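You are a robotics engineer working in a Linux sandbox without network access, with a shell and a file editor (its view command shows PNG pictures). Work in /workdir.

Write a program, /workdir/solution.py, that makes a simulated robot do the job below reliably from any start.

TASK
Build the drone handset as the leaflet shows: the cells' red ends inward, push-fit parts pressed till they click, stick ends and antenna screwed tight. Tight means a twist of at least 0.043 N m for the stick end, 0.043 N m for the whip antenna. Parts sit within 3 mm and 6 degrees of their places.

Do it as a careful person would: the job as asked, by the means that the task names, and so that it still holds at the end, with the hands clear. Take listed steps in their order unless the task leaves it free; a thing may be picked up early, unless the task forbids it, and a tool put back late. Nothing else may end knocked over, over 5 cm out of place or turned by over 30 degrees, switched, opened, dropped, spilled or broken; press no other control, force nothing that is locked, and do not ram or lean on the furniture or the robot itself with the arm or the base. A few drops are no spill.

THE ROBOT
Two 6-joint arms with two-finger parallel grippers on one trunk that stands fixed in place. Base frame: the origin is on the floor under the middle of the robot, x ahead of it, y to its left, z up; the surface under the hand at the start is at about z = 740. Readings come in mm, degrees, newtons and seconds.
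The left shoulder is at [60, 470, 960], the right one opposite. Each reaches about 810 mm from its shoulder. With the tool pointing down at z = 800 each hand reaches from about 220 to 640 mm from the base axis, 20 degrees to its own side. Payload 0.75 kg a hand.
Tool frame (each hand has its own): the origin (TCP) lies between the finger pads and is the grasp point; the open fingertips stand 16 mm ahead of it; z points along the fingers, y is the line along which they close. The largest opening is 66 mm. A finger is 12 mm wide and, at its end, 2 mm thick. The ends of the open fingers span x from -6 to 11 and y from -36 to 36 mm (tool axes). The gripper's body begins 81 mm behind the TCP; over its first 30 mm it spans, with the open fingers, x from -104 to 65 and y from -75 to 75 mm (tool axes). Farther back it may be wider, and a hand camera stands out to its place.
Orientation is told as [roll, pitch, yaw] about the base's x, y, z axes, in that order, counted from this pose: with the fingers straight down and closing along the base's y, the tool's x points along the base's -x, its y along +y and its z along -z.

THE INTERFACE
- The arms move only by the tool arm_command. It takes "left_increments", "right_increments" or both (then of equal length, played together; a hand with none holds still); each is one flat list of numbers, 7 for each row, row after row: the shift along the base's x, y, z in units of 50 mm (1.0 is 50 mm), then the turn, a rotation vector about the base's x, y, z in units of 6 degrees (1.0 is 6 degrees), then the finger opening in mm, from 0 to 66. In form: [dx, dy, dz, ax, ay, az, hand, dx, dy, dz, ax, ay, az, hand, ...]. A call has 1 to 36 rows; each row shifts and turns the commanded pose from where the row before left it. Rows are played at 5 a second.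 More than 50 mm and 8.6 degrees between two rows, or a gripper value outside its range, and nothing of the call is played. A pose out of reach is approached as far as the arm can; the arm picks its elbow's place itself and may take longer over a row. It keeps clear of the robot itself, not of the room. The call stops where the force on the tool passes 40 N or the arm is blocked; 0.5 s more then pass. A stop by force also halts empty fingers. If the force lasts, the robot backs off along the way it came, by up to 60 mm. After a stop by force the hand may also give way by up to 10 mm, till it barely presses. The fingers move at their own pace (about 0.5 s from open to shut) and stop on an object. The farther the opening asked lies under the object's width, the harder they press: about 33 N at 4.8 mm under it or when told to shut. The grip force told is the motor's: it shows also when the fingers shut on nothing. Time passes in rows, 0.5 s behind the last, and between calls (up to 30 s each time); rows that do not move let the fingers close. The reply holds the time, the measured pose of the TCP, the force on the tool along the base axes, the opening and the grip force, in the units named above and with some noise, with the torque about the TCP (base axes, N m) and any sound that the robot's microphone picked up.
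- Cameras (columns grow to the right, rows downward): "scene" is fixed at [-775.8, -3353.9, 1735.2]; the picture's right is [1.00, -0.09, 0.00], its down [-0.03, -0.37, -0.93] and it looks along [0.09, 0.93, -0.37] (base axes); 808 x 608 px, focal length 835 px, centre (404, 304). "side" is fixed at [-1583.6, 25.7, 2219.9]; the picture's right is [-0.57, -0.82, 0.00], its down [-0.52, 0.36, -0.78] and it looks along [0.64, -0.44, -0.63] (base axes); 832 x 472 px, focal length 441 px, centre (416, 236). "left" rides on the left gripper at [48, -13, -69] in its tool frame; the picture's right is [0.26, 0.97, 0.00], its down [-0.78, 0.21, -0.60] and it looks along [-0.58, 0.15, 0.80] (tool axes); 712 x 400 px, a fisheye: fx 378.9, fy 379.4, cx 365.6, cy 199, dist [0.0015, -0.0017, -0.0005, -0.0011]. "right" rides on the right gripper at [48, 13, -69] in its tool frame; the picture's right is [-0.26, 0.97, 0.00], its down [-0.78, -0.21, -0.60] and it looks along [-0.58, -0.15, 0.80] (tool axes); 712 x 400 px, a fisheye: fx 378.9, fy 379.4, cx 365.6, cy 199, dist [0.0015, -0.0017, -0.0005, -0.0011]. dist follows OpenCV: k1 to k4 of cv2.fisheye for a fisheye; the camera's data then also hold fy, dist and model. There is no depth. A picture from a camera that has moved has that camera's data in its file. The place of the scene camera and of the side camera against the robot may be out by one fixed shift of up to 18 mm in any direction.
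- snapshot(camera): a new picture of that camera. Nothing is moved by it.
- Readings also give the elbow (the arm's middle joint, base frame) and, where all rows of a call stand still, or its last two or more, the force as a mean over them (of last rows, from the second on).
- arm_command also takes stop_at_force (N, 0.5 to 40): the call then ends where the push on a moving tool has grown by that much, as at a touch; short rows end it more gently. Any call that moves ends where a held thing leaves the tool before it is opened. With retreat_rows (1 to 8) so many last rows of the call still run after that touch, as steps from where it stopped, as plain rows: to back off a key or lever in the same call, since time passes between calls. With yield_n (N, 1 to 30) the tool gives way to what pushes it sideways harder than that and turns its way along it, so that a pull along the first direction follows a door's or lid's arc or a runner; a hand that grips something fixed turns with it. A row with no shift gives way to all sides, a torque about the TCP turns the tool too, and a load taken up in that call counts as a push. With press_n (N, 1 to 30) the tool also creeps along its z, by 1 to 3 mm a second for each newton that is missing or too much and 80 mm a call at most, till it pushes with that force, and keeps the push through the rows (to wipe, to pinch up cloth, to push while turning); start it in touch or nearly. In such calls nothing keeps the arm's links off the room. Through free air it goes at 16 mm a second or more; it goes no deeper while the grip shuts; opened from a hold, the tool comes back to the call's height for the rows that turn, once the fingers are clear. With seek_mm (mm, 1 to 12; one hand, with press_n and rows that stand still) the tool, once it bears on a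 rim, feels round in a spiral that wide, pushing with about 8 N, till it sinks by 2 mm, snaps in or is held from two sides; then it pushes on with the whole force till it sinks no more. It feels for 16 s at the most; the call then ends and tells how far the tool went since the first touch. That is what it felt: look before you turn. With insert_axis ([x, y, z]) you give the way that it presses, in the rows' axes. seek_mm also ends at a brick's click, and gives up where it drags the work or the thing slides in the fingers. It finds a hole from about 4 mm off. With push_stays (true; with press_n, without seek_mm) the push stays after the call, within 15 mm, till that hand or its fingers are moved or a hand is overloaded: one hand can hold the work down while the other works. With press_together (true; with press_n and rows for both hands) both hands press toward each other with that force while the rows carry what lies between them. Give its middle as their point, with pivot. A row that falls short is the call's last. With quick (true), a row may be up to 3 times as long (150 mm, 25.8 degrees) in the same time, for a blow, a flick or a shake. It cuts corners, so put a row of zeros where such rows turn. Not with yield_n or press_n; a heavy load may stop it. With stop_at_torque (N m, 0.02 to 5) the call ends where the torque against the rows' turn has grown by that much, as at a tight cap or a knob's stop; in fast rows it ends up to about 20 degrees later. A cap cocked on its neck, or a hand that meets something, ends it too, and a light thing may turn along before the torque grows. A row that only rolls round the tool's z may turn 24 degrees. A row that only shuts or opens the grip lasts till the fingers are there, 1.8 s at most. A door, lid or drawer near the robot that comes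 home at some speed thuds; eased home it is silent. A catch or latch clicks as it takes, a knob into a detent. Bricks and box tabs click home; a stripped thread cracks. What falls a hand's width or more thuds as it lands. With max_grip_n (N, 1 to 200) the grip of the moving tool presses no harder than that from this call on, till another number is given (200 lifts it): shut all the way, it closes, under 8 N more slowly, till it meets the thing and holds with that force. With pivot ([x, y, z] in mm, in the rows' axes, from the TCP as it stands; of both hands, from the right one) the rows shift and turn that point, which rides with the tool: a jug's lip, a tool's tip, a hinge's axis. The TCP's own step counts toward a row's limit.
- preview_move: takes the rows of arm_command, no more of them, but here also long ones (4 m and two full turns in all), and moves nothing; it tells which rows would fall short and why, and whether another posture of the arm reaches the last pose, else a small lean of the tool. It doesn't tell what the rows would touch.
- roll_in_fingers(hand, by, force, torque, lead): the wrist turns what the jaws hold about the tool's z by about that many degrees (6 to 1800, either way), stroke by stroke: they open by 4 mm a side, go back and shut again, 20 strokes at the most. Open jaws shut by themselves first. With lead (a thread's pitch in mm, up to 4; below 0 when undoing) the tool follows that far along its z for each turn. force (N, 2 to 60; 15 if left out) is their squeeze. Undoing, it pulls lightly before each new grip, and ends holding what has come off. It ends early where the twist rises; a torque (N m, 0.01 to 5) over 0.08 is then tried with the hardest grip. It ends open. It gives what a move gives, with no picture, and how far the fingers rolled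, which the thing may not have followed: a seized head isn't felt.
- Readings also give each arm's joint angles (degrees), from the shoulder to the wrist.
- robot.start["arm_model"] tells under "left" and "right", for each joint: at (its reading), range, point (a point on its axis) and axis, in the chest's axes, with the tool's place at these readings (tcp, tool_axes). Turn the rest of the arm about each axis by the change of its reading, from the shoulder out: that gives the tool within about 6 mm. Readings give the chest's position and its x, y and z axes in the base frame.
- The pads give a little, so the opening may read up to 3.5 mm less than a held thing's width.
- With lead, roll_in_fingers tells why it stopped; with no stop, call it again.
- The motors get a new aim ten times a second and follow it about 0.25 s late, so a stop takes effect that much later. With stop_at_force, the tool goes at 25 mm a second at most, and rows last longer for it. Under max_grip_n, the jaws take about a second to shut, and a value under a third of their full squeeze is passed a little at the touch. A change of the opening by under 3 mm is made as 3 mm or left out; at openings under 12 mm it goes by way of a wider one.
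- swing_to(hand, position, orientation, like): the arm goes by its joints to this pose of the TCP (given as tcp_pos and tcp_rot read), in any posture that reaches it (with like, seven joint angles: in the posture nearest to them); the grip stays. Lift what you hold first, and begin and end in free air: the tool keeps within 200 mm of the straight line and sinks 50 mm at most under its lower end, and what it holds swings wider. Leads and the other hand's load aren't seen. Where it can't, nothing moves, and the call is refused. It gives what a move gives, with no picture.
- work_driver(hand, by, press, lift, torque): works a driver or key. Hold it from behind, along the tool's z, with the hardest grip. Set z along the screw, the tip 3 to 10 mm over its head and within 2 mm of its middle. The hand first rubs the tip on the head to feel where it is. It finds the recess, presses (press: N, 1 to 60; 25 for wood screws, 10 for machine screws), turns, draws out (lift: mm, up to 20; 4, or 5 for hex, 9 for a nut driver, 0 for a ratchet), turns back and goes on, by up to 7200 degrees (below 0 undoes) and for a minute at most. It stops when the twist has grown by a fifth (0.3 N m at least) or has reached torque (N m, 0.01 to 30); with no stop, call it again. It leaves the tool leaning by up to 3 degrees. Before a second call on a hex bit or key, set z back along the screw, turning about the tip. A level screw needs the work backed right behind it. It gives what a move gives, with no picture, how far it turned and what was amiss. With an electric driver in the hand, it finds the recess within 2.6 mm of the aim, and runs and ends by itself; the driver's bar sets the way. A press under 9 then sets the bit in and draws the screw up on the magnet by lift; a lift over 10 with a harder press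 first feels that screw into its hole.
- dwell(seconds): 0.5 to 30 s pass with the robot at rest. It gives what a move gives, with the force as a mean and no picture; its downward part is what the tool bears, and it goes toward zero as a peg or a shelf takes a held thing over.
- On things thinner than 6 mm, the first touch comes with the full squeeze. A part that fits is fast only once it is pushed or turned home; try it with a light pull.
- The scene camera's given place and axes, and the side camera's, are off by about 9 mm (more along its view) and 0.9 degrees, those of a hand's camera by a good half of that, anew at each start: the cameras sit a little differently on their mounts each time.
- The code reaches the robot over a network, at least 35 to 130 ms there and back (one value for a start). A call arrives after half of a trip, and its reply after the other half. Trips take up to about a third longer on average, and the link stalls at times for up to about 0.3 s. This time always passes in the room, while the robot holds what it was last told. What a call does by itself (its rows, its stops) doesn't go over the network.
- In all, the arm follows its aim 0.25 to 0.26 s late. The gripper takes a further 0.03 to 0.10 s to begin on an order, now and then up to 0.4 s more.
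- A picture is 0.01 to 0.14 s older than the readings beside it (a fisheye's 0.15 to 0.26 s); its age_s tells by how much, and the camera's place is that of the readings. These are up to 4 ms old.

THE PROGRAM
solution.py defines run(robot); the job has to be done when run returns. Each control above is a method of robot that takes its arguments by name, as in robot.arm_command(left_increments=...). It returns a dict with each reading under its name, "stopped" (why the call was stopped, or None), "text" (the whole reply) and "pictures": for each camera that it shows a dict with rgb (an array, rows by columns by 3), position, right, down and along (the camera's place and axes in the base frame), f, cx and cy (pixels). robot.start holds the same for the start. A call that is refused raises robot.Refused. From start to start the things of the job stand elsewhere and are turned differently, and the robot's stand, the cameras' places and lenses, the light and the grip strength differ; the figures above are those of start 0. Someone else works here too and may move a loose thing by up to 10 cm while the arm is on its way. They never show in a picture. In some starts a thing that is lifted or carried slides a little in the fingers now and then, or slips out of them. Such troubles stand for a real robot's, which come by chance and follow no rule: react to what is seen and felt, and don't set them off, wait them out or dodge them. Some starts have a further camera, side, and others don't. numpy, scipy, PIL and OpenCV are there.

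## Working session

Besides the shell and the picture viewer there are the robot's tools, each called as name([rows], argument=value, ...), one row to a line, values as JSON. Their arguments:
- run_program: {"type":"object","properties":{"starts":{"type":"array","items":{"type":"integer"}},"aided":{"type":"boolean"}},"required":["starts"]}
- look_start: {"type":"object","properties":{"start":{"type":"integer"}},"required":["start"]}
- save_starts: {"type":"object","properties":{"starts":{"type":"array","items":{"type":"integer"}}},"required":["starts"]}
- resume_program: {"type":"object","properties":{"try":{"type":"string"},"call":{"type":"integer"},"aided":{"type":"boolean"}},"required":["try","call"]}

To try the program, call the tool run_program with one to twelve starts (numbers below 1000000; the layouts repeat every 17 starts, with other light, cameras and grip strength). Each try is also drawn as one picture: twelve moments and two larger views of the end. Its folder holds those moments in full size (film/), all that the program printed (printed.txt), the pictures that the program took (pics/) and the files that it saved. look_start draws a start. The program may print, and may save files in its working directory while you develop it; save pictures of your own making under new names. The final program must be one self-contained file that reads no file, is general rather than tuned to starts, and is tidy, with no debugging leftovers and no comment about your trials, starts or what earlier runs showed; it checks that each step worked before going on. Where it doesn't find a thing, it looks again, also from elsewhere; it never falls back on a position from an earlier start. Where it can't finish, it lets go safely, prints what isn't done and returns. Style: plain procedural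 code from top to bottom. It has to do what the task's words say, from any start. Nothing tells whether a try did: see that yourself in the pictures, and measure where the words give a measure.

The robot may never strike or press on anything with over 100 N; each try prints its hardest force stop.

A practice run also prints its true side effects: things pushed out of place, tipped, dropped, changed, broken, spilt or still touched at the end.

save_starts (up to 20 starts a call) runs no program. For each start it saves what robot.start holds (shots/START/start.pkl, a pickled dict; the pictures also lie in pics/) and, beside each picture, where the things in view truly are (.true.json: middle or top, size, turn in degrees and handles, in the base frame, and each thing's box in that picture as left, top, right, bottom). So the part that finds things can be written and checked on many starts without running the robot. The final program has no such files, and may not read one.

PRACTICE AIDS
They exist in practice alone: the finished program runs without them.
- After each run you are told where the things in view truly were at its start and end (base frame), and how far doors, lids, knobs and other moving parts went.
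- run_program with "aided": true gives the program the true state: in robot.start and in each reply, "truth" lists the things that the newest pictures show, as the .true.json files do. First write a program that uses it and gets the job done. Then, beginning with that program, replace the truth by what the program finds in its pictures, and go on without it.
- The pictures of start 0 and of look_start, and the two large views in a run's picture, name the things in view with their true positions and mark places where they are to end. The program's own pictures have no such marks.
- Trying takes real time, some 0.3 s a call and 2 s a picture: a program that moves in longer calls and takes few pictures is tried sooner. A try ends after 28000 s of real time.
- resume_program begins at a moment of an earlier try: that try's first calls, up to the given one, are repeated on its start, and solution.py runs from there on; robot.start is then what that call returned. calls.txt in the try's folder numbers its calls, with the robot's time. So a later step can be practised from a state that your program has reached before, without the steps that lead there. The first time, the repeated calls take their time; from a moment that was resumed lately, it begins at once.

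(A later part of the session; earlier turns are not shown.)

View /workdir/v/a.png

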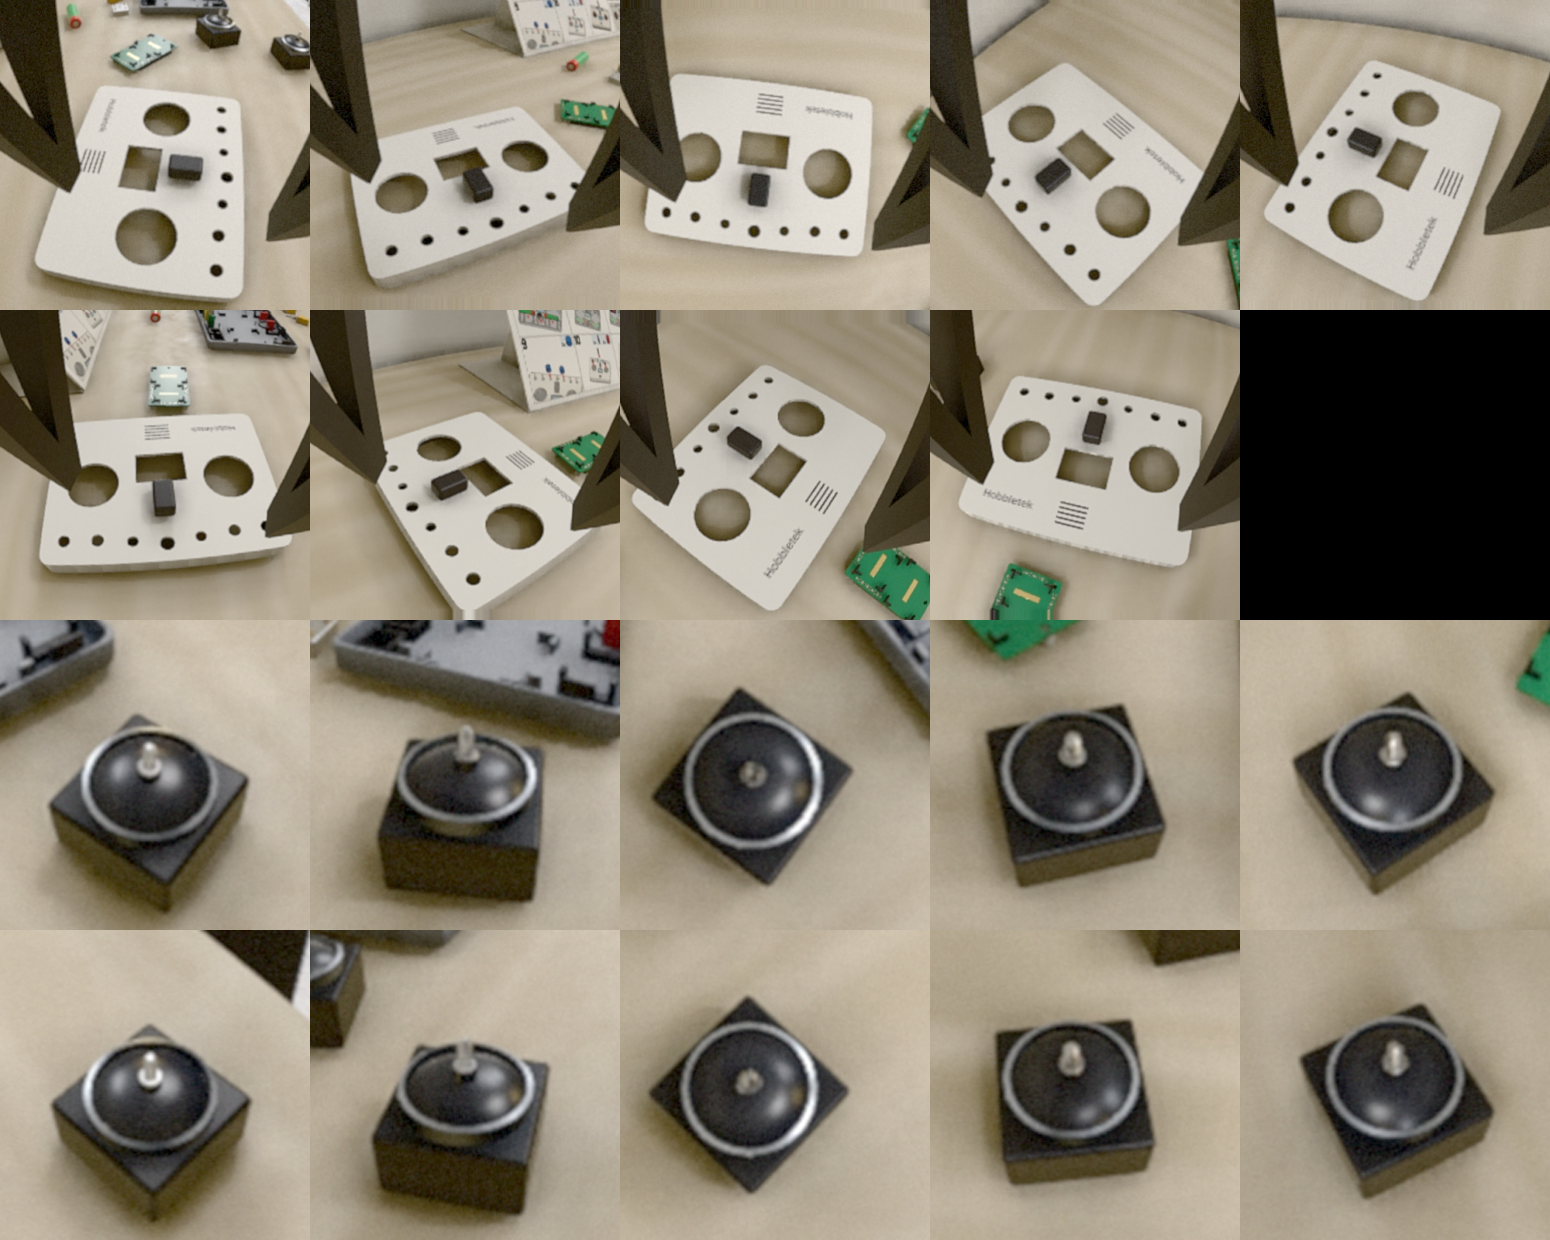

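View /workdir/v/b.png

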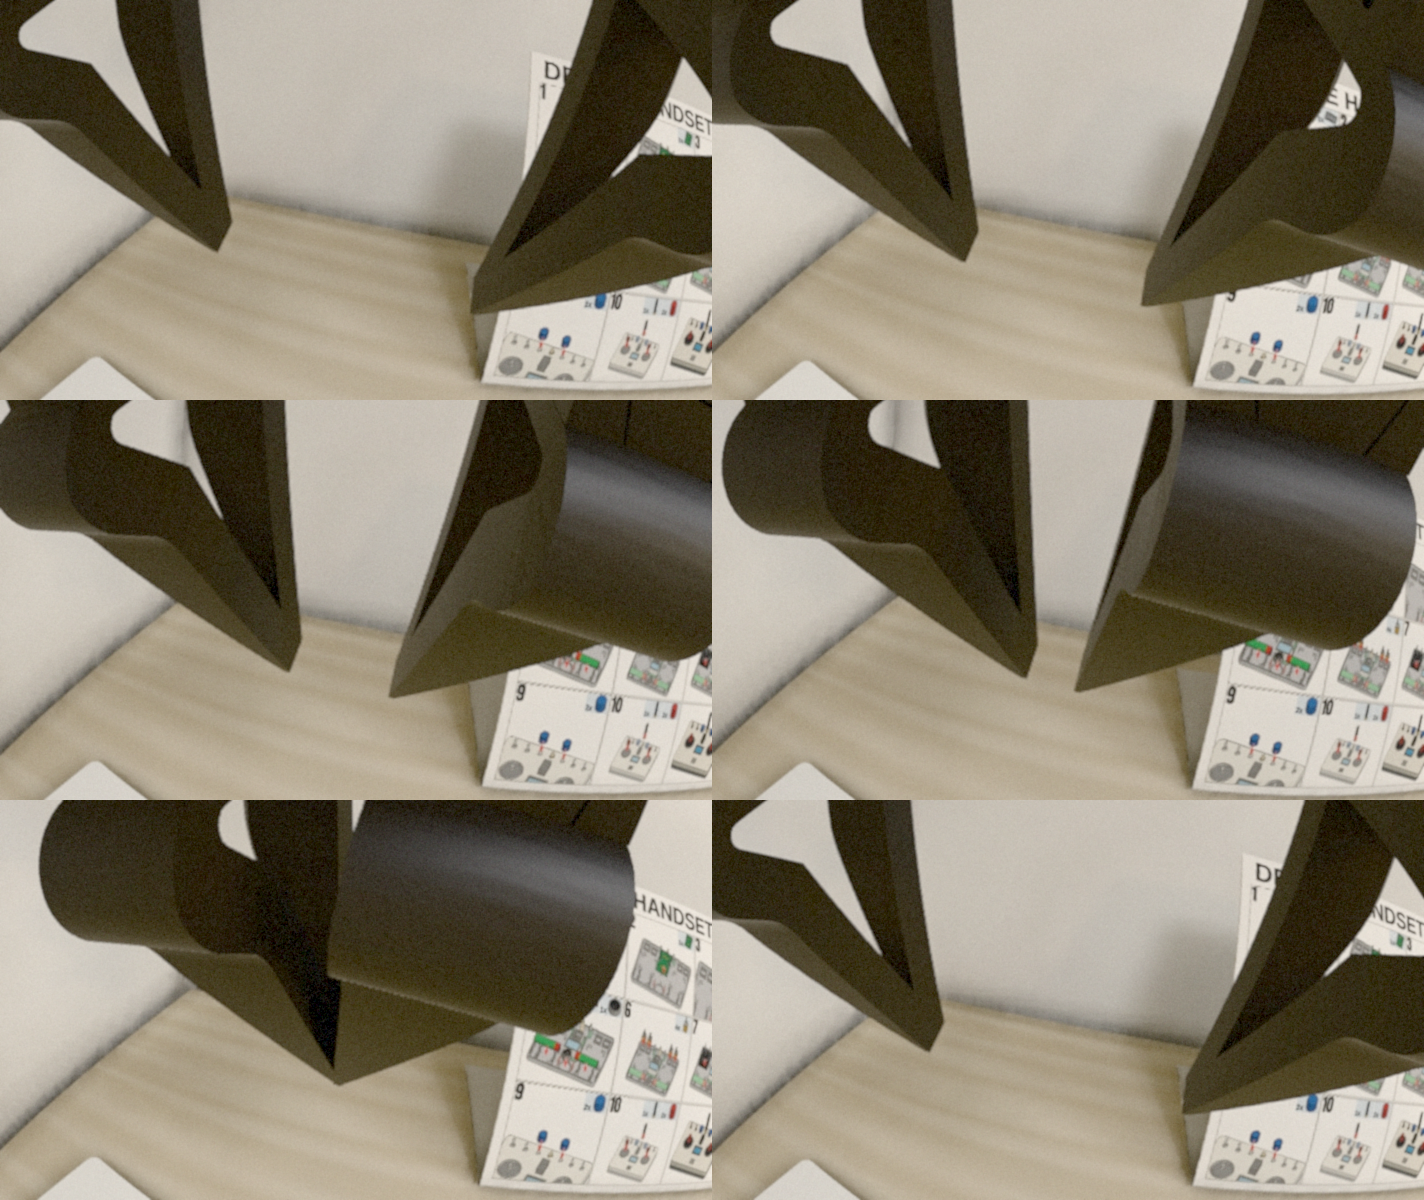

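```bash
cd /workdir; python3 - <<'E'
import sys;sys.path.insert(0,'dev')
from base import *
K=pickle.load(open('dev/kin3.pkl','rb'))
print(type(K),len(K))
k=K[0] if isinstance(K,list) else K
print(k.keys() if hasattr(k,'keys') else k)
E
cat runs/006_start3/solution.py; head -c 1500 runs/007_start3/calls.txt; ls runs/006_start3; cat shots/3/pics/000_left.true.json | head -c 1500
```

```text
<class 'tuple'> 2
([{'n': 1, 'kind': 'move', 'h': 'right', 'rows': array([[ 0.2 , -0.6 , -0.06,  0.02, -0.  , -0.01, 66.  ],
       [ 0.13, -0.61, -0.08,  0.02, -0.01, -0.01, 66.  ],
       [ 0.07, -0.61, -0.1 ,  0.02, -0.01, -0.01, 66.  ],
       [ 0.01, -0.6 , -0.12,  0.02, -0.01, -0.01, 66.  ],
       [-0.06, -0.58, -0.14,  0.02, -0.01, -0.01, 66.  ],
       [-0.11, -0.56, -0.16,  0.02, -0.02, -0.01, 66.  ],
       [-0.17, -0.53, -0.18,  0.01, -0.02, -0.01, 66.  ],
       [-0.22, -0.49, -0.2 ,  0.01, -0.02, -0.01, 66.  ],
       [-0.26, -0.45, -0.23,  0.01, -0.02, -0.01, 66.  ],
       [ 0.  ,  0.  ,  0.  ,  0.  ,  0.  ,  0.  , 66.  ],
       [ 0.  ,  0.  ,  0.  ,  0.  ,  0.  ,  0.  , 66.  ]]), 'kw': {}, 'r': {'stopped': None, 'text': "time: 2.8\nleft_tcp_pos: [333.5, 116.5, 1010.9]\nleft_tcp_rot: [0.9, 0.7, -0.3]\nleft_ft_force: [3.3, -3.2, 1.8]\nleft_mean force: [2.95, -4.14, 2.43]\nleft_moment: [0.11, -0.01, 0.04]\nleft_finger_gap: 66.0\nleft_grip_force: 0.2\nleft_joint angles: [52.2, 18.5, 0.0, 74.4, 0.0, 88.3, 51.9]\nleft_elbow: [152.9, 350.0, 1225.9]\nright_tcp_pos: [299.7, -398.9, 1004.2]\nright_tcp_rot: [0.4, 0.3, -0.1]\nright_ft_force: [6.7, 2.7, 2.5]\nright_mean force: [5.72, 2.58, 2.78]\nright_moment: [-0.07, 0.12, -0.1]\nright_finger_gap: 66.0\nright_grip_force: 0.0\nright_joint angles: [16.2, -19.4, 0.0, 120.7, 0.5, 78.9, 16.1]\nright_elbow: [17.9, -482.0, 1262.9]\nright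 joints allow a turn about the tool's z of: [160.0, -190.0]\nchest position: [-0.2, -0.1, 960.0]\nchest axes: [[1.0, 0.0, 0.0], [0.0, 1.0, 0.0], [0.0, 0.0, 1.0]]", 'time': 2.8, 'left_tcp_pos': [333.5, 116.5, 1010.9], 'left_tcp_rot': [0.9, 0.7, -0.3], 'left_ft_force': [3.3, -3.2, 1.8], 'left_mean force': [2.95, -4.14, 2.43], 'left_moment': [0.11, -0.01, 0.04], 'left_finger_gap': 66.0, 'left_grip_force': 0.2, 'left_joint angles': [52.2, 18.5, 0.0, 74.4, 0.0, 88.3, 51.9], 'left_elbow': [152.9, 350.0, 1225.9], 'right_tcp_pos': [299.7, -398.9, 1004.2], 'right_tcp_rot': [0.4, 0.3, -0.1], 'right_ft_force': [6.7, 2.7, 2.5], 'right_mean force': [5.72, 2.58, 2.78], 'right_moment': [-0.07, 0.12, -0.1], 'right_finger_gap': 66.0, 'right_grip_force': 0.0, 'right_joint angles': [16.2, -19.4, 0.0, 120.7, 0.5, 78.9, 16.1], 'right_elbow': [17.9, -482.0, 1262.9], "right joints allow a turn about the tool's z of": [160.0, -190.0], 'chest position': [-0.2, -0.1, 960.0], 'chest axes': [[1.0, 0.0, 0.0], [0.0, 1.0, 0.0], [0.0, 0.0, 1.0]], 'truth': [{'name': 'main board', 'centre': [524.0, 270.0, 746.0], 'size': [44.0, 76.0, 12.0], 'yaw': -48.0, 'tilt': 0, 'foot_top_z': [740.0, 751.0]}, {'name': 'round speaker', 'centre': [349.0, 49.0, 745.0], 'size': [26.0, 26.0, 11.0], 'yaw': -91.0, 'tilt': 0, 'foot_top_z': [740.0, 751.0]}, {'name': 'round cell', 'centre': [380.0, -222.0, 749.0], 'size': [65.0, 18.0, 18.0], 'yaw': 117.0, 'tilt': 0, 'foot_top_z': [740.0, 758.0]}, {'name': 'stick gimbal', 'centre': [425.0, 231.0, 763.0], 'size': [46.0, 46.0, 47.0], 'yaw': -72.0, 'tilt': 0, 'foot_top_z': [740.0, 787.0]}, {'name': 'round cell', 'centre': [633.0, 156.0, 749.0], 'size': [65.0, 18.0, 18.0], 'yaw': 107.0, 'tilt': 0, 'foot_top_z': [740.0, 758.0]}, {'name': 'stick gimbal', 'centre': [329.0, 276.0, 763.0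], 'size': [46.0, 46.0, 47.0], 'yaw': 9.0, 'tilt': 0, 'foot_top_z': [740.0, 787.0]}, {'name': 'radio module', 'centre': [561.0, 141.0, 747.0], 'size': [28.0, 24.0, 14.0], 'yaw': -80.0, 'tilt': 0, 'foot_top_z': [740.0, 754.0]}, {'name': 'cooling fan', 'centre': [434.0, -203.0, 744.0], 'size': [23.0, 23.0, 8.0], 'yaw': -134.0, 'tilt': 0, 'foot_top_z': [740.0, 748.0]}, {'name': 'display', 'centre': [269.0, -131.0, 750.0], 'size': [38.0, 26.0, 21.0], 'yaw': -78.0, 'tilt': 0, 'foot_top_z': [740.0, 761.0]}, {'name': 'stick end', 'centre': [594.0, -33.0, 746.0], 'size': [13.0, 13.0, 20.0], 'yaw': 147.0, 'tilt': 90, 'foot_top_z': [739.0, 754.0]}, {'name': 'trim knob', 'centre': [455.0, -312.0, 747.0], 'size': [17.0, 17.0, 15.0], 'yaw': -44.0, 'tilt': 0, 'foot_top_z': [740.0, 755.0]}, {'name': 'stick end', 'centre': [360.0, 16.0, 746.0], 'size': [13.0, 13.0, 20.0], 'yaw': 83.0, 'tilt': 90, 'foot_top_z': [737.0, 755.0]}, {'name': 'trim knob', 'centre': [346.0, -300.0, 747.0], 'size': [17.0, 17.0, 15.0], 'yaw': 57.0, 'tilt': 0, 'foot_top_z': [740.0, 755.0]}, {'name': 'toggle switch', 'centre': [564.0, 86.0, 747.0], 'size': [14.0, 14.0, 48.0], 'yaw': 44.0, 'tilt': 90, 'foot_top_z': [740.0, 754.0]}, {'name': 'toggle switch', 'centre': [680.0, -276.0, 747.0], 'size': [14.0, 14.0, 48.0], 'yaw': -87.0, 'tilt': 90, 'foot_top_z': [740.0, 754.0]}, {'name': 'toggle switch', 'centre': [591.0, 33.0, 747.0], 'size': [14.0, 14.0, 48.0], 'yaw': 167.0, 'tilt': 90, 'foot_top_z': [740.0, 754.0]}]}, 'dt': 2.057152271270752, 'cmd': array([[  -1.,    0.,    0.,  300.],
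       [   0.,    1.,    0., -400.],
       [   0.,    0.,   -1., 1000.],
       [   0.,    0.,    0.,    1.]])}, {'n': 2, 'kind': 'move', 'h': 'left', 'rows': array([[ 0.18,  0.2 , -0.21, -0.05,  0.31, -0.47, 66.  ],
       [ 0.16,  0.21, -0.21, -0.08,  0.3 , -0.46, 66.  ],
       [ 0.15,  0.21, -0.2 , -0.12,  0.29, -0.45, 66.  ],
       [ 0.14,  0.22, -0.2 , -0.16,  0.28, -0.43, 66.  ],
       [ 0.13,  0.22, -0.19, -0.19,  0.27, -0.42, 66.  ],
       [ 0.12,  0.23, -0.19, -0.22,  0.25, -0.4 , 66.  ],
       [ 0.11,  0.23, -0.19, -0.26,  0.23, -0.39, 66.  ],
       [ 0.  ,  0.  ,  0.  ,  0.  ,  0.  ,  0.  , 66.  ],
       [ 0.  ,  0.  ,  0.  ,  0.  ,  0.  ,  0.  , 66.  ]]), 'kw': {}, 'r': {'stopped': None, 'text': "time: 5.2\nleft_tcp_pos: [383.0, 191.1, 947.1]\nleft_tcp_rot: [-7.8, 10.4, -19.1]\nleft_ft_force: [1.6, -1.3, 2.8]\nleft_mean force: [1.49, -1.07, 3.7]\nleft_moment: [0.14, 0.03, 0.06]\nleft_finger_gap: 66.0\nleft_grip_force: 0.1\nleft_joint angles: [35.9, 20.8, 0.0, 84.2, 10.6, 82.9, 15.5]\nleft_elbow: [190.9, 374.9, 1219.1]\nright_tcp_pos: [299.5, -399.0, 1004.0]\nright_tcp_rot: [0.4, 0.3, -0.1]\nright_ft_force: [5.6, 2.7, 2.0]\nright_mean force: [5.01, 2.53, 1.99]\nright_moment: [-0.09, 0.11, -0.1]\nright_finger_gap: 66.0\nright_grip_force: 0.1\nright_joint angles: [16.1, -19.4, 0.0, 120.7, 0.5, 78.9, 16.1]\nright_elbow: [17.9, -482.0, 1262.9]\nleft joints allow a turn about the tool's z of: [190.0, -160.0]\nchest position: [-0.2, -0.1, 960.0]\nchest axes: [[1.0, 0.0, 0.0], [0.0, 1.0, 0.0], [0.0, 0.0, 1.0]]", 'time': 5.2, 'left_tcp_pos': [383.0, 191.1, 947.1], 'left_tcp_rot': [-7.8, 10.4, -19.1], 'left_ft_force': [1.6, -1.3, 2.8], 'left_mean force': [1.49, -1.07, 3.7], 'left_moment': [0.14, 0.03, 0.06], 'left_finger_gap': 66.0, 'left_grip_force': 0.1, 'left_joint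 angles': [35.9, 20.8, 0.0, 84.2, 10.6, 82.9, 15.5], 'left_elbow': [190.9, 374.9, 1219.1], 'right_tcp_pos': [299.5, -399.0, 1004.0], 'right_tcp_rot': [0.4, 0.3, -0.1], 'right_ft_force': [5.6, 2.7, 2.0], 'right_mean force': [5.01, 2.53, 1.99], 'right_moment': [-0.09, 0.11, -0.1], 'right_finger_gap': 66.0, 'right_grip_force': 0.1, 'right_joint angles': [16.1, -19.4, 0.0, 120.7, 0.5, 78.9, 16.1], 'right_elbow': [17.9, -482.0, 1262.9], "left joints allow a turn about the tool's z of": [190.0, -160.0], 'chest position': [-0.2, -0.1, 960.0], 'chest axes': [[1.0, 0.0, 0.0], [0.0, 1.0, 0.0], [0.0, 0.0, 1.0]], 'truth': [{'name': 'main board', 'centre': [524.0, 270.0, 746.0], 'size': [44.0, 76.0, 12.0], 'yaw': -48.0, 'tilt': 0, 'foot_top_z': [740.0, 751.0]}, {'name': 'round speaker', 'centre': [349.0, 49.0, 745.0], 'size': [26.0, 26.0, 11.0], 'yaw': -91.0, 'tilt': 0, 'foot_top_z': [740.0, 751.0]}, {'name': 'round cell', 'centre': [380.0, -222.0, 749.0], 'size': [65.0, 18.0, 18.0], 'yaw': 117.0, 'tilt': 0, 'foot_top_z': [740.0, 758.0]}, {'name': 'stick gimbal', 'centre': [425.0, 231.0, 763.0], 'size': [46.0, 46.0, 47.0], 'yaw': -72.0, 'tilt': 0, 'foot_top_z': [740.0, 787.0]}, {'name': 'round cell', 'centre': [633.0, 156.0, 749.0], 'size': [65.0, 18.0, 18.0], 'yaw': 107.0, 'tilt': 0, 'foot_top_z': [740.0, 758.0]}, {'name': 'stick gimbal', 'centre': [329.0, 276.0, 763.0], 'size': [46.0, 46.0, 47.0], 'yaw': 9.0, 'tilt': 0, 'foot_top_z': [740.0, 787.0]}, {'name': 'radio module', 'centre': [561.0, 141.0, 747.0], 'size': [28.0, 24.0, 14.0], 'yaw': -80.0, 'tilt': 0, 'foot_top_z': [740.0, 754.0]}, {'name': 'cooling fan', 'centre': [434.0, -203.0, 744.0], 'size': [23.0, 23.0, 8.0], 'yaw': -134.0, 'tilt': 0, 'foot_top_z': [740.0, 748.0]}, {'name': 'display', 'centre': [269.0, -131.0, 750.0],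 'size': [38.0, 26.0, 21.0], 'yaw': -78.0, 'tilt': 0, 'foot_top_z': [740.0, 761.0]}, {'name': 'stick end', 'centre': [594.0, -33.0, 746.0], 'size': [13.0, 13.0, 20.0], 'yaw': 147.0, 'tilt': 90, 'foot_top_z': [739.0, 754.0]}, {'name': 'trim knob', 'centre': [455.0, -312.0, 747.0], 'size': [17.0, 17.0, 15.0], 'yaw': -44.0, 'tilt': 0, 'foot_top_z': [740.0, 755.0]}, {'name': 'stick end', 'centre': [360.0, 16.0, 746.0], 'size': [13.0, 13.0, 20.0], 'yaw': 83.0, 'tilt': 90, 'foot_top_z': [737.0, 755.0]}, {'name': 'trim knob', 'centre': [346.0, -300.0, 747.0], 'size': [17.0, 17.0, 15.0], 'yaw': 57.0, 'tilt': 0, 'foot_top_z': [740.0, 755.0]}, {'name': 'toggle switch', 'centre': [564.0, 86.0, 747.0], 'size': [14.0, 14.0, 48.0], 'yaw': 44.0, 'tilt': 90, 'foot_top_z': [740.0, 754.0]}, {'name': 'toggle switch', 'centre': [680.0, -276.0, 747.0], 'size': [14.0, 14.0, 48.0], 'yaw': -87.0, 'tilt': 90, 'foot_top_z': [740.0, 754.0]}, {'name': 'toggle switch', 'centre': [591.0, 33.0, 747.0], 'size': [14.0, 14.0, 48.0], 'yaw': 167.0, 'tilt': 90, 'foot_top_z': [740.0, 754.0]}]}, 'dt': 1.6585044860839844, 'cmd': array([[ -0.93,   0.31,  -0.22, 383.02],
       [  0.33,   0.94,  -0.06, 192.58],
       [  0.19,  -0.12,  -0.97, 941.58],
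       [  0.  ,   0.  ,   0.  ,   1.  ]])}, {'n': 3, 'kind': 'snap', 'h': 'left', 'pic': {'position': array([ 350.1,  198.1, 1025. ]), 'right': array([ 0.05,  1.  , -0.08]), 'down': array([ 0.91, -0.02,  0.41]), 'along': array([ 0.41, -0.1 , -0.91]), 'f': 378.9, 'cx': 365.6, 'cy': 199.0, 'fy': 379.4, 'dist': array([ 0., -0., -0., -0.]), 'model': 'fisheye', 'age_s': 0.208}, 'r': {'stopped': None, 'text': "time: 5.2\nleft_tcp_pos: [383.0, 191.1, 947.1]\nleft_tcp_rot: [-7.8, 10.4, -19.1]\nleft_ft_force: [1.6, -1.3, 2.8]\nleft_mean force: [1.49, -1.07, 3.7]\nleft_moment: [0.14, 0.03, 0.06]\nleft_finger_gap: 66.0\nleft_grip_force: 0.1\nleft_joint angles: [35.9, 20.8, 0.0, 84.2, 10.6, 82.9, 15.5]\nleft_elbow: [190.9, 374.9, 1219.1]\nright_tcp_pos: [299.5, -399.0, 1004.0]\nright_tcp_rot: [0.4, 0.3, -0.1]\nright_ft_force: [5.6, 2.7, 2.0]\nright_mean force: [5.01, 2.53, 1.99]\nright_moment: [-0.09, 0.11, -0.1]\nright_finger_gap: 66.0\nright_grip_force: 0.1\nright_joint angles: [16.1, -19.4, 0.0, 120.7, 0.5, 78.9, 16.1]\nright_elbow: [17.9, -482.0, 1262.9]\nleft joints allow a turn about the tool's z of: [190.0, -160.0]\nchest position: [-0.2, -0.1, 960.0]\nchest axes: [[1.0, 0.0, 0.0], [0.0, 1.0, 0.0], [0.0, 0.0, 1.0]]", 'time': 5.2, 'left_tcp_pos': [383.0, 191.1, 947.1], 'left_tcp_rot': [-7.8, 10.4, -19.1], 'left_ft_force': [1.6, -1.3, 2.8], 'left_mean force': [1.49, -1.07, 3.7], 'left_moment': [0.14, 0.03, 0.06], 'left_finger_gap': 66.0, 'left_grip_force': 0.1, 'left_joint angles': [35.9, 20.8, 0.0, 84.2, 10.6, 82.9, 15.5], 'left_elbow': [190.9, 374.9, 1219.1], 'right_tcp_pos': [299.5, -399.0, 1004.0], 'right_tcp_rot': [0.4, 0.3, -0.1], 'right_ft_force': [5.6, 2.7, 2.0], 'right_mean force': [5.01, 2.53, 1.99], 'right_moment': [-0.09, 0.11, -0.1], 'right_finger_gap': 66.0, 'right_grip_force':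 0.1, 'right_joint angles': [16.1, -19.4, 0.0, 120.7, 0.5, 78.9, 16.1], 'right_elbow': [17.9, -482.0, 1262.9], "left joints allow a turn about the tool's z of": [190.0, -160.0], 'chest position': [-0.2, -0.1, 960.0], 'chest axes': [[1.0, 0.0, 0.0], [0.0, 1.0, 0.0], [0.0, 0.0, 1.0]], 'truth': [{'name': 'main board', 'centre': [524.0, 270.0, 746.0], 'size': [44.0, 76.0, 12.0], 'yaw': -48.0, 'tilt': 0, 'foot_top_z': [740.0, 751.0]}, {'name': 'round speaker', 'centre': [349.0, 49.0, 745.0], 'size': [26.0, 26.0, 11.0], 'yaw': -91.0, 'tilt': 0, 'foot_top_z': [740.0, 751.0]}, {'name': 'round cell', 'centre': [380.0, -222.0, 749.0], 'size': [65.0, 18.0, 18.0], 'yaw': 117.0, 'tilt': 0, 'foot_top_z': [740.0, 758.0]}, {'name': 'stick gimbal', 'centre': [425.0, 231.0, 763.0], 'size': [46.0, 46.0, 47.0], 'yaw': -72.0, 'tilt': 0, 'foot_top_z': [740.0, 787.0]}, {'name': 'round cell', 'centre': [633.0, 156.0, 749.0], 'size': [65.0, 18.0, 18.0], 'yaw': 107.0, 'tilt': 0, 'foot_top_z': [740.0, 758.0]}, {'name': 'stick gimbal', 'centre': [329.0, 276.0, 763.0], 'size': [46.0, 46.0, 47.0], 'yaw': 9.0, 'tilt': 0, 'foot_top_z': [740.0, 787.0]}, {'name': 'radio module', 'centre': [561.0, 141.0, 747.0], 'size': [28.0, 24.0, 14.0], 'yaw': -80.0, 'tilt': 0, 'foot_top_z': [740.0, 754.0]}, {'name': 'cooling fan', 'centre': [434.0, -203.0, 744.0], 'size': [23.0, 23.0, 8.0], 'yaw': -134.0, 'tilt': 0, 'foot_top_z': [740.0, 748.0]}, {'name': 'display', 'centre': [269.0, -131.0, 750.0], 'size': [38.0, 26.0, 21.0], 'yaw': -78.0, 'tilt': 0, 'foot_top_z': [740.0, 761.0]}, {'name': 'stick end', 'centre': [594.0, -33.0, 746.0], 'size': [13.0, 13.0, 20.0], 'yaw': 147.0, 'tilt': 90, 'foot_top_z': [739.0, 754.0]}, {'name': 'trim knob', 'centre': [455.0, -312.0, 747.0], 'size': [17.0, 17.0, 15.0], 'yaw': -44.0, 'tilt':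 0, 'foot_top_z': [740.0, 755.0]}, {'name': 'stick end', 'centre': [360.0, 16.0, 746.0], 'size': [13.0, 13.0, 20.0], 'yaw': 83.0, 'tilt': 90, 'foot_top_z': [737.0, 755.0]}, {'name': 'trim knob', 'centre': [346.0, -300.0, 747.0], 'size': [17.0, 17.0, 15.0], 'yaw': 57.0, 'tilt': 0, 'foot_top_z': [740.0, 755.0]}, {'name': 'toggle switch', 'centre': [564.0, 86.0, 747.0], 'size': [14.0, 14.0, 48.0], 'yaw': 44.0, 'tilt': 90, 'foot_top_z': [740.0, 754.0]}, {'name': 'toggle switch', 'centre': [680.0, -276.0, 747.0], 'size': [14.0, 14.0, 48.0], 'yaw': -87.0, 'tilt': 90, 'foot_top_z': [740.0, 754.0]}, {'name': 'toggle switch', 'centre': [591.0, 33.0, 747.0], 'size': [14.0, 14.0, 48.0], 'yaw': 167.0, 'tilt': 90, 'foot_top_z': [740.0, 754.0]}]}, 'truth': [{'name': 'main board', 'centre': [524.0, 270.0, 746.0], 'size': [44.0, 76.0, 12.0], 'yaw': -48.0, 'tilt': 0, 'foot_top_z': [740.0, 751.0]}, {'name': 'round speaker', 'centre': [349.0, 49.0, 745.0], 'size': [26.0, 26.0, 11.0], 'yaw': -91.0, 'tilt': 0, 'foot_top_z': [740.0, 751.0]}, {'name': 'round cell', 'centre': [380.0, -222.0, 749.0], 'size': [65.0, 18.0, 18.0], 'yaw': 117.0, 'tilt': 0, 'foot_top_z': [740.0, 758.0]}, {'name': 'stick gimbal', 'centre': [425.0, 231.0, 763.0], 'size': [46.0, 46.0, 47.0], 'yaw': -72.0, 'tilt': 0, 'foot_top_z': [740.0, 787.0]}, {'name': 'round cell', 'centre': [633.0, 156.0, 749.0], 'size': [65.0, 18.0, 18.0], 'yaw': 107.0, 'tilt': 0, 'foot_top_z': [740.0, 758.0]}, {'name': 'stick gimbal', 'centre': [329.0, 276.0, 763.0], 'size': [46.0, 46.0, 47.0], 'yaw': 9.0, 'tilt': 0, 'foot_top_z': [740.0, 787.0]}, {'name': 'radio module', 'centre': [561.0, 141.0, 747.0], 'size': [28.0, 24.0, 14.0], 'yaw': -80.0, 'tilt': 0, 'foot_top_z': [740.0, 754.0]}, {'name': 'cooling fan', 'centre': [434.0, -203.0, 744.0], 'size':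 [23.0, 23.0, 8.0], 'yaw': -134.0, 'tilt': 0, 'foot_top_z': [740.0, 748.0]}, {'name': 'display', 'centre': [269.0, -131.0, 750.0], 'size': [38.0, 26.0, 21.0], 'yaw': -78.0, 'tilt': 0, 'foot_top_z': [740.0, 761.0]}, {'name': 'stick end', 'centre': [594.0, -33.0, 746.0], 'size': [13.0, 13.0, 20.0], 'yaw': 147.0, 'tilt': 90, 'foot_top_z': [739.0, 754.0]}, {'name': 'trim knob', 'centre': [455.0, -312.0, 747.0], 'size': [17.0, 17.0, 15.0], 'yaw': -44.0, 'tilt': 0, 'foot_top_z': [740.0, 755.0]}, {'name': 'stick end', 'centre': [360.0, 16.0, 746.0], 'size': [13.0, 13.0, 20.0], 'yaw': 83.0, 'tilt': 90, 'foot_top_z': [737.0, 755.0]}, {'name': 'trim knob', 'centre': [346.0, -300.0, 747.0], 'size': [17.0, 17.0, 15.0], 'yaw': 57.0, 'tilt': 0, 'foot_top_z': [740.0, 755.0]}, {'name': 'toggle switch', 'centre': [564.0, 86.0, 747.0], 'size': [14.0, 14.0, 48.0], 'yaw': 44.0, 'tilt': 90, 'foot_top_z': [740.0, 754.0]}, {'name': 'toggle switch', 'centre': [680.0, -276.0, 747.0], 'size': [14.0, 14.0, 48.0], 'yaw': -87.0, 'tilt': 90, 'foot_top_z': [740.0, 754.0]}, {'name': 'toggle switch', 'centre': [591.0, 33.0, 747.0], 'size': [14.0, 14.0, 48.0], 'yaw': 167.0, 'tilt': 90, 'foot_top_z': [740.0, 754.0]}], 'tag': '', 'dt': 2.385061264038086, 'M': array([[ -0.99,   0.09,  -0.13, -85.55],
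< truncated lines 27-1362 >
...s': [[1.0, 0.0, 0.0], [0.0, 1.0, 0.0], [0.0, 0.0, 1.0]], 'truth': [{'name': 'main board', 'centre': [524.0, 270.0, 746.0], 'size': [44.0, 76.0, 12.0], 'yaw': -48.0, 'tilt': 0, 'foot_top_z': [740.0, 751.0]}, {'name': 'round speaker', 'centre': [349.0, 49.0, 745.0], 'size': [26.0, 26.0, 11.0], 'yaw': -91.0, 'tilt': 0, 'foot_top_z': [740.0, 751.0]}, {'name': 'round cell', 'centre': [380.0, -222.0, 749.0], 'size': [65.0, 18.0, 18.0], 'yaw': 117.0, 'tilt': 0, 'foot_top_z': [740.0, 758.0]}, {'name': 'stick gimbal', 'centre': [425.0, 231.0, 763.0], 'size': [46.0, 46.0, 47.0], 'yaw': -72.0, 'tilt': 0, 'foot_top_z': [740.0, 787.0]}, {'name': 'round cell', 'centre': [633.0, 156.0, 749.0], 'size': [65.0, 18.0, 18.0], 'yaw': 107.0, 'tilt': 0, 'foot_top_z': [740.0, 758.0]}, {'name': 'stick gimbal', 'centre': [329.0, 276.0, 763.0], 'size': [46.0, 46.0, 47.0], 'yaw': 9.0, 'tilt': 0, 'foot_top_z': [740.0, 787.0]}, {'name': 'radio module', 'centre': [561.0, 141.0, 747.0], 'size': [28.0, 24.0, 14.0], 'yaw': -80.0, 'tilt': 0, 'foot_top_z': [740.0, 754.0]}, {'name': 'cooling fan', 'centre': [434.0, -203.0, 744.0], 'size': [23.0, 23.0, 8.0], 'yaw': -134.0, 'tilt': 0, 'foot_top_z': [740.0, 748.0]}, {'name': 'display', 'centre': [269.0, -131.0, 750.0], 'size': [38.0, 26.0, 21.0], 'yaw': -78.0, 'tilt': 0, 'foot_top_z': [740.0, 761.0]}, {'name': 'stick end', 'centre': [594.0, -33.0, 746.0], 'size': [13.0, 13.0, 20.0], 'yaw': 147.0, 'tilt': 90, 'foot_top_z': [739.0, 754.0]}, {'name': 'stick end', 'centre': [360.0, 16.0, 746.0], 'size': [13.0, 13.0, 20.0], 'yaw': 83.0, 'tilt': 90, 'foot_top_z': [737.0, 755.0]}, {'name': 'toggle switch', 'centre': [564.0, 86.0, 747.0], 'size': [14.0, 14.0, 48.0], 'yaw': 44.0, 'tilt': 90, 'foot_top_z': [740.0, 754.0]}, {'name': 'toggle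 switch', 'centre': [680.0, -276.0, 747.0], 'size': [14.0, 14.0, 48.0], 'yaw': -87.0, 'tilt': 90, 'foot_top_z': [740.0, 754.0]}, {'name': 'toggle switch', 'centre': [481.0, -364.0, 747.0], 'size': [14.0, 14.0, 48.0], 'yaw': 34.0, 'tilt': 90, 'foot_top_z': [740.0, 754.0]}, {'name': 'handset front shell', 'centre': [521.0, 451.0, 755.0], 'size': [184.0, 140.0, 31.0], 'yaw': 78.0, 'tilt': 0, 'foot_top_z': [740.0, 771.0]}, {'name': 'whip antenna', 'centre': [495.0, -284.0, 786.0], 'size': [13.0, 13.0, 72.0], 'yaw': -90.0, 'tilt': 0, 'foot_top_z': [750.0, 822.0]}]}, 'dt': 0.8820056915283203, 'cmd': array([[ -0.7 ,  -0.7 ,   0.12, 307.26],
       [ -0.69,   0.71,   0.12,  33.57],
       [ -0.17,   0.01,  -0.99, 868.66],
       [  0.  ,   0.  ,   0.  ,   1.  ]])}, {'n': 171, 'kind': 'snap', 'h': 'right', 'pic': {'position': array([254.5,  -3.4, 923.5]), 'right': array([-0.5 ,  0.87,  0.05]), 'down': array([0.64, 0.32, 0.7 ]), 'along': array([ 0.59,  0.38, -0.71]), 'f': 378.9, 'cx': 365.6, 'cy': 199.0, 'fy': 379.4, 'dist': array([ 0., -0., -0., -0.]), 'model': 'fisheye', 'age_s': 0.184}, 'r': {'stopped': None, 'text': "time: 244.2\nleft_tcp_pos: [299.4, 479.4, 1004.4]\nleft_tcp_rot: [-1.2, 0.0, 0.0]\nleft_ft_force: [0.3, -1.6, -0.8]\nleft_mean force: [0.65, 0.03, 0.01]\nleft_moment: [0.0, 0.0, 0.04]\nleft_finger_gap: 66.0\nleft_grip_force: 0.0\nleft_joint angles: [-3.3, -21.5, 0.0, 122.5, 1.2, 79.2, -3.5]\nleft_elbow: [4.9, 466.9, 1260.9]\nright_tcp_pos: [303.4, 27.9, 861.5]\nright_tcp_rot: [0.8, -8.5, 44.6]\nright_ft_force: [-3.5, -7.3, -1.4]\nright_mean force: [-3.16, -6.65, -2.02]\nright_moment: [0.14, -0.03, 0.06]\nright_finger_gap: 66.0\nright_grip_force: 0.1\nright_joint angles: [64.7, 40.3, 0.0, 67.4, -2.4, 64.1, 20.9]\nright_elbow: [161.9, -253.1, 1150.0]\nright joints allow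 a turn about the tool's z of: [150.0, -190.0]\nchest position: [-0.2, -0.1, 960.0]\nchest axes: [[1.0, 0.0, 0.0], [0.0, 1.0, 0.0], [0.0, 0.0, 1.0]]", 'time': 244.2, 'left_tcp_pos': [299.4, 479.4, 1004.4], 'left_tcp_rot': [-1.2, 0.0, 0.0], 'left_ft_force': [0.3, -1.6, -0.8], 'left_mean force': [0.65, 0.03, 0.01], 'left_moment': [0.0, 0.0, 0.04], 'left_finger_gap': 66.0, 'left_grip_force': 0.0, 'left_joint angles': [-3.3, -21.5, 0.0, 122.5, 1.2, 79.2, -3.5], 'left_elbow': [4.9, 466.9, 1260.9], 'right_tcp_pos': [303.4, 27.9, 861.5], 'right_tcp_rot': [0.8, -8.5, 44.6], 'right_ft_force': [-3.5, -7.3, -1.4], 'right_mean force': [-3.16, -6.65, -2.02], 'right_moment': [0.14, -0.03, 0.06], 'right_finger_gap': 66.0, 'right_grip_force': 0.1, 'right_joint angles': [64.7, 40.3, 0.0, 67.4, -2.4, 64.1, 20.9], 'right_elbow': [161.9, -253.1, 1150.0], "right joints allow a turn about the tool's z of": [150.0, -190.0], 'chest position': [-0.2, -0.1, 960.0], 'chest axes': [[1.0, 0.0, 0.0], [0.0, 1.0, 0.0], [0.0, 0.0, 1.0]], 'truth': [{'name': 'main board', 'centre': [524.0, 270.0, 746.0], 'size': [44.0, 76.0, 12.0], 'yaw': -48.0, 'tilt': 0, 'foot_top_z': [740.0, 751.0]}, {'name': 'round speaker', 'centre': [349.0, 49.0, 745.0], 'size': [26.0, 26.0, 11.0], 'yaw': -91.0, 'tilt': 0, 'foot_top_z': [740.0, 751.0]}, {'name': 'round cell', 'centre': [380.0, -222.0, 749.0], 'size': [65.0, 18.0, 18.0], 'yaw': 117.0, 'tilt': 0, 'foot_top_z': [740.0, 758.0]}, {'name': 'stick gimbal', 'centre': [425.0, 231.0, 763.0], 'size': [46.0, 46.0, 47.0], 'yaw': -72.0, 'tilt': 0, 'foot_top_z': [740.0, 787.0]}, {'name': 'round cell', 'centre': [633.0, 156.0, 749.0], 'size': [65.0, 18.0, 18.0], 'yaw': 107.0, 'tilt': 0, 'foot_top_z': [740.0, 758.0]}, {'name': 'stick gimbal', 'centre': [329.0, 276.0, 763.0], 'size':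 [46.0, 46.0, 47.0], 'yaw': 9.0, 'tilt': 0, 'foot_top_z': [740.0, 787.0]}, {'name': 'radio module', 'centre': [561.0, 141.0, 747.0], 'size': [28.0, 24.0, 14.0], 'yaw': -80.0, 'tilt': 0, 'foot_top_z': [740.0, 754.0]}, {'name': 'cooling fan', 'centre': [434.0, -203.0, 744.0], 'size': [23.0, 23.0, 8.0], 'yaw': -134.0, 'tilt': 0, 'foot_top_z': [740.0, 748.0]}, {'name': 'display', 'centre': [269.0, -131.0, 750.0], 'size': [38.0, 26.0, 21.0], 'yaw': -78.0, 'tilt': 0, 'foot_top_z': [740.0, 761.0]}, {'name': 'stick end', 'centre': [594.0, -33.0, 746.0], 'size': [13.0, 13.0, 20.0], 'yaw': 147.0, 'tilt': 90, 'foot_top_z': [739.0, 754.0]}, {'name': 'stick end', 'centre': [360.0, 16.0, 746.0], 'size': [13.0, 13.0, 20.0], 'yaw': 83.0, 'tilt': 90, 'foot_top_z': [737.0, 755.0]}, {'name': 'toggle switch', 'centre': [564.0, 86.0, 747.0], 'size': [14.0, 14.0, 48.0], 'yaw': 44.0, 'tilt': 90, 'foot_top_z': [740.0, 754.0]}, {'name': 'toggle switch', 'centre': [680.0, -276.0, 747.0], 'size': [14.0, 14.0, 48.0], 'yaw': -87.0, 'tilt': 90, 'foot_top_z': [740.0, 754.0]}, {'name': 'toggle switch', 'centre': [481.0, -364.0, 747.0], 'size': [14.0, 14.0, 48.0], 'yaw': 34.0, 'tilt': 90, 'foot_top_z': [740.0, 754.0]}, {'name': 'handset front shell', 'centre': [521.0, 451.0, 755.0], 'size': [184.0, 140.0, 31.0], 'yaw': 78.0, 'tilt': 0, 'foot_top_z': [740.0, 771.0]}, {'name': 'whip antenna', 'centre': [495.0, -284.0, 786.0], 'size': [13.0, 13.0, 72.0], 'yaw': -90.0, 'tilt': 0, 'foot_top_z': [750.0, 822.0]}]}, 'truth': [{'name': 'main board', 'centre': [524.0, 270.0, 746.0], 'size': [44.0, 76.0, 12.0], 'yaw': -48.0, 'tilt': 0, 'foot_top_z': [740.0, 751.0]}, {'name': 'round speaker', 'centre': [349.0, 49.0, 745.0], 'size': [26.0, 26.0, 11.0], 'yaw': -91.0, 'tilt': 0, 'foot_top_z': [740.0, 751.0]}, {'name':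 'round cell', 'centre': [380.0, -222.0, 749.0], 'size': [65.0, 18.0, 18.0], 'yaw': 117.0, 'tilt': 0, 'foot_top_z': [740.0, 758.0]}, {'name': 'stick gimbal', 'centre': [425.0, 231.0, 763.0], 'size': [46.0, 46.0, 47.0], 'yaw': -72.0, 'tilt': 0, 'foot_top_z': [740.0, 787.0]}, {'name': 'round cell', 'centre': [633.0, 156.0, 749.0], 'size': [65.0, 18.0, 18.0], 'yaw': 107.0, 'tilt': 0, 'foot_top_z': [740.0, 758.0]}, {'name': 'stick gimbal', 'centre': [329.0, 276.0, 763.0], 'size': [46.0, 46.0, 47.0], 'yaw': 9.0, 'tilt': 0, 'foot_top_z': [740.0, 787.0]}, {'name': 'radio module', 'centre': [561.0, 141.0, 747.0], 'size': [28.0, 24.0, 14.0], 'yaw': -80.0, 'tilt': 0, 'foot_top_z': [740.0, 754.0]}, {'name': 'cooling fan', 'centre': [434.0, -203.0, 744.0], 'size': [23.0, 23.0, 8.0], 'yaw': -134.0, 'tilt': 0, 'foot_top_z': [740.0, 748.0]}, {'name': 'display', 'centre': [269.0, -131.0, 750.0], 'size': [38.0, 26.0, 21.0], 'yaw': -78.0, 'tilt': 0, 'foot_top_z': [740.0, 761.0]}, {'name': 'stick end', 'centre': [594.0, -33.0, 746.0], 'size': [13.0, 13.0, 20.0], 'yaw': 147.0, 'tilt': 90, 'foot_top_z': [739.0, 754.0]}, {'name': 'stick end', 'centre': [360.0, 16.0, 746.0], 'size': [13.0, 13.0, 20.0], 'yaw': 83.0, 'tilt': 90, 'foot_top_z': [737.0, 755.0]}, {'name': 'toggle switch', 'centre': [564.0, 86.0, 747.0], 'size': [14.0, 14.0, 48.0], 'yaw': 44.0, 'tilt': 90, 'foot_top_z': [740.0, 754.0]}, {'name': 'toggle switch', 'centre': [680.0, -276.0, 747.0], 'size': [14.0, 14.0, 48.0], 'yaw': -87.0, 'tilt': 90, 'foot_top_z': [740.0, 754.0]}, {'name': 'toggle switch', 'centre': [591.0, 33.0, 747.0], 'size': [14.0, 14.0, 48.0], 'yaw': 167.0, 'tilt': 90, 'foot_top_z': [740.0, 754.0]}, {'name': 'toggle switch', 'centre': [481.0, -364.0, 747.0], 'size': [14.0, 14.0, 48.0], 'yaw': 34.0, 'tilt': 90, 'foot_top_z':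 [740.0, 754.0]}, {'name': 'handset front shell', 'centre': [521.0, 451.0, 755.0], 'size': [184.0, 140.0, 31.0], 'yaw': 78.0, 'tilt': 0, 'foot_top_z': [740.0, 771.0]}], 'tag': '', 'dt': 1.1329576969146729, 'M': array([[ -0.89,  -0.45,   0.05, -35.6 ],
       [ -0.3 ,   0.67,   0.68,  31.76],
       [ -0.34,   0.6 ,  -0.73, 285.77],
       [  0.  ,   0.  ,   0.  ,   1.  ]]), 'score': np.float64(0.5536250000094759)}], array([[  0.,   1.,   0., 460.],
       [ -1.,   0.,   0.,  70.],
       [  0.,   0.,   1., 740.],
       [  0.,   0.,   0.,   1.]]))
import sys;sys.path.insert(0,'/workdir/dev')
from base import *
def run(robot):
    g=Rig(robot);rng=np.random.default_rng(int(abs(robot.start['left_tcp_pos'][0])*10))
    park={'right':T(Rof([0,0,0]),[300,-400,1000]),'left':T(Rof([0,0,0]),[300,480,1000])}
    for h,o,N in (('left','right',36),('right','left',20)):
        cmdto(g,o,park[o]);k=0
        while k<N:
            c=np.array([465,120,745])+rng.uniform(-60,60,3)*[1,1,0]
            az=rng.uniform(-170,60) if h=='left' else rng.uniform(0,150)
            M=look(h,c,rng.uniform(170,330),az,rng.uniform(25,85))
            M=M@T(Rv(mount(h)[:3,2]*rng.uniform(-25,25)))
            q=ik(h,M)
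            if not ok(q) or q[2]<28 or q[1]>62 or M[2,3]<835 or M[0,3]>540 or M[0,3]<260 or M[2,2]>-0.6 or (M@mount(h))[0,3]>580 or abs(q[5])>150 or not 20<q[4]<115: continue
            k+=1
            cmdto(g,h,M);g.snap(h)
            if k%2==0:
                cmdto(g,h,fk(h,q+rng.uniform(-2.5,2.5,6)));g.snap(h)
        print(h,sum('short' in l['r']['text'] for l in g.log if l['kind']=='move'))
    g.save()
1 3.6 s arm_command
2 6.4 s arm_command
3 9.6 s arm_command
4 11.1 s arm_command
5 11.2 s snapshot
6 13.1 s arm_command
7 13.2 s snapshot
8 14.9 s arm_command
9 15.0 s snapshot
10 16.8 s arm_command
11 16.8 s snapshot
12 18.8 s arm_command
13 18.8 s snapshot
14 20.8 s arm_command
15 20.9 s snapshot
16 24.0 s arm_command
17 27.0 s arm_command
18 28.6 s arm_command
19 28.6 s snapshot
20 30.4 s arm_command
21 30.5 s snapshot
22 32.2 s arm_command
23 32.3 s snapshot
24 34.1 s arm_command
25 34.1 s snapshot
26 35.9 s arm_command
27 36.0 s snapshot
28 37.9 s arm_command
29 38.0 s snapshot
30 41.0 s arm_command
31 41.7 s arm_command
32 46.7 s arm_command
33 48.3 s arm_command
34 48.3 s snapshot
35 51.5 s arm_command
36 51.5 s snapshot
37 55.1 s arm_command
38 55.2 s snapshot
39 57.7 s arm_command
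40 57.8 s snapshot
41 61.2 s arm_command
42 61.2 s snapshot
43 62.4 s arm_command
44 69.8 s arm_command
45 71.3 s arm_command
46 71.4 s snapshot
47 74.6 s arm_command
48 74.7 s snapshot
49 78.1 s arm_command
50 78.1 s snapshot
51 80.7 s arm_command
52 80.8 s snapshot
53 84.1 s arm_command
54 84.2 s snapshot
55 85.4 s arm_command
56 92.9 s arm_command
57 94.3 s arm_command
58 94.3 s snapshot
59 97.5 s arm_command
60 97.5 s snapshot
61 100.5 s arm_command
62 100.6 s snapshot
63 103.2 s arm_command
64 103.2 s snapshot
65 106.6 s arm_command
66 106.6 s snapshot
67 107.4 s arm_command
68 113.0 s arm_command
69 114.5 s arm_command
70 114.6 s snapshot
71 115.8 s arm_command
72 119.1 s arm_command
calls.txt
film
film.png
log.pkl
pics
printed.txt
solution.py
{"time_s": 0.0, "things": [{"name": "main board", "centre": [524.0, 270.0, 746.0], "size": [44.0, 76.0, 12.0], "yaw": -48.0, "tilt": 0, "foot_top_z": [740.0, 751.0], "box": [432, 191, 490, 252]}, {"name": "round speaker", "centre": [349.0, 49.0, 745.0], "size": [26.0, 26.0, 11.0], "yaw": -91.0, "tilt": 0, "foot_top_z": [740.0, 751.0], "box": [271, 10, 303, 41]}, {"name": "round cell", "centre": [380.0, -222.0, 749.0], "size": [65.0, 18.0, 18.0], "yaw": 117.0, "tilt": 0, "foot_top_z": [740.0, 758.0], "box": [30, 19, 78, 65]}, {"name": "stick gimbal", "centre": [425.0, 231.0, 763.0], "size": [46.0, 46.0, 47.0], "yaw": -72.0, "tilt": 0, "foot_top_z": [740.0, 787.0], "box": [435, 113, 488, 170]}, {"name": "round cell", "centre": [633.0, 156.0, 749.0], "size": [65.0, 18.0, 18.0], "yaw": 107.0, "tilt": 0, "foot_top_z": [740.0, 758.0], "box": [321, 267, 374, 284]}, {"name": "stick gimbal", "centre": [329.0, 276.0, 763.0], "size": [46.0, 46.0, 47.0], "yaw": 9.0, "tilt": 0, "foot_top_z": [740.0, 787.0], "box": [499, 33, 569, 95]}, {"name":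 "radio module", "centre": [561.0, 141.0, 747.0], "size": [28.0, 24.0, 14.0], "yaw": -80.0, "tilt": 0, "foot_top_z": [740.0, 754.0], "box": [334, 218, 359, 240]}, {"name": "cooling fan", "centre": [434.0, -203.0, 744.0], "size": [23.0, 23.0, 8.0], "yaw": -134.0, "tilt": 0, "foot_top_z": [740.0, 748.0], "box": [57, 71, 85, 104]}, {"name": "display", "centre": [269.0, -131.0, 750.0], "size": [38.0, 26.0, 21.0], "yaw": -78.0, "tilt": 0, "foot_top_z": [7
```

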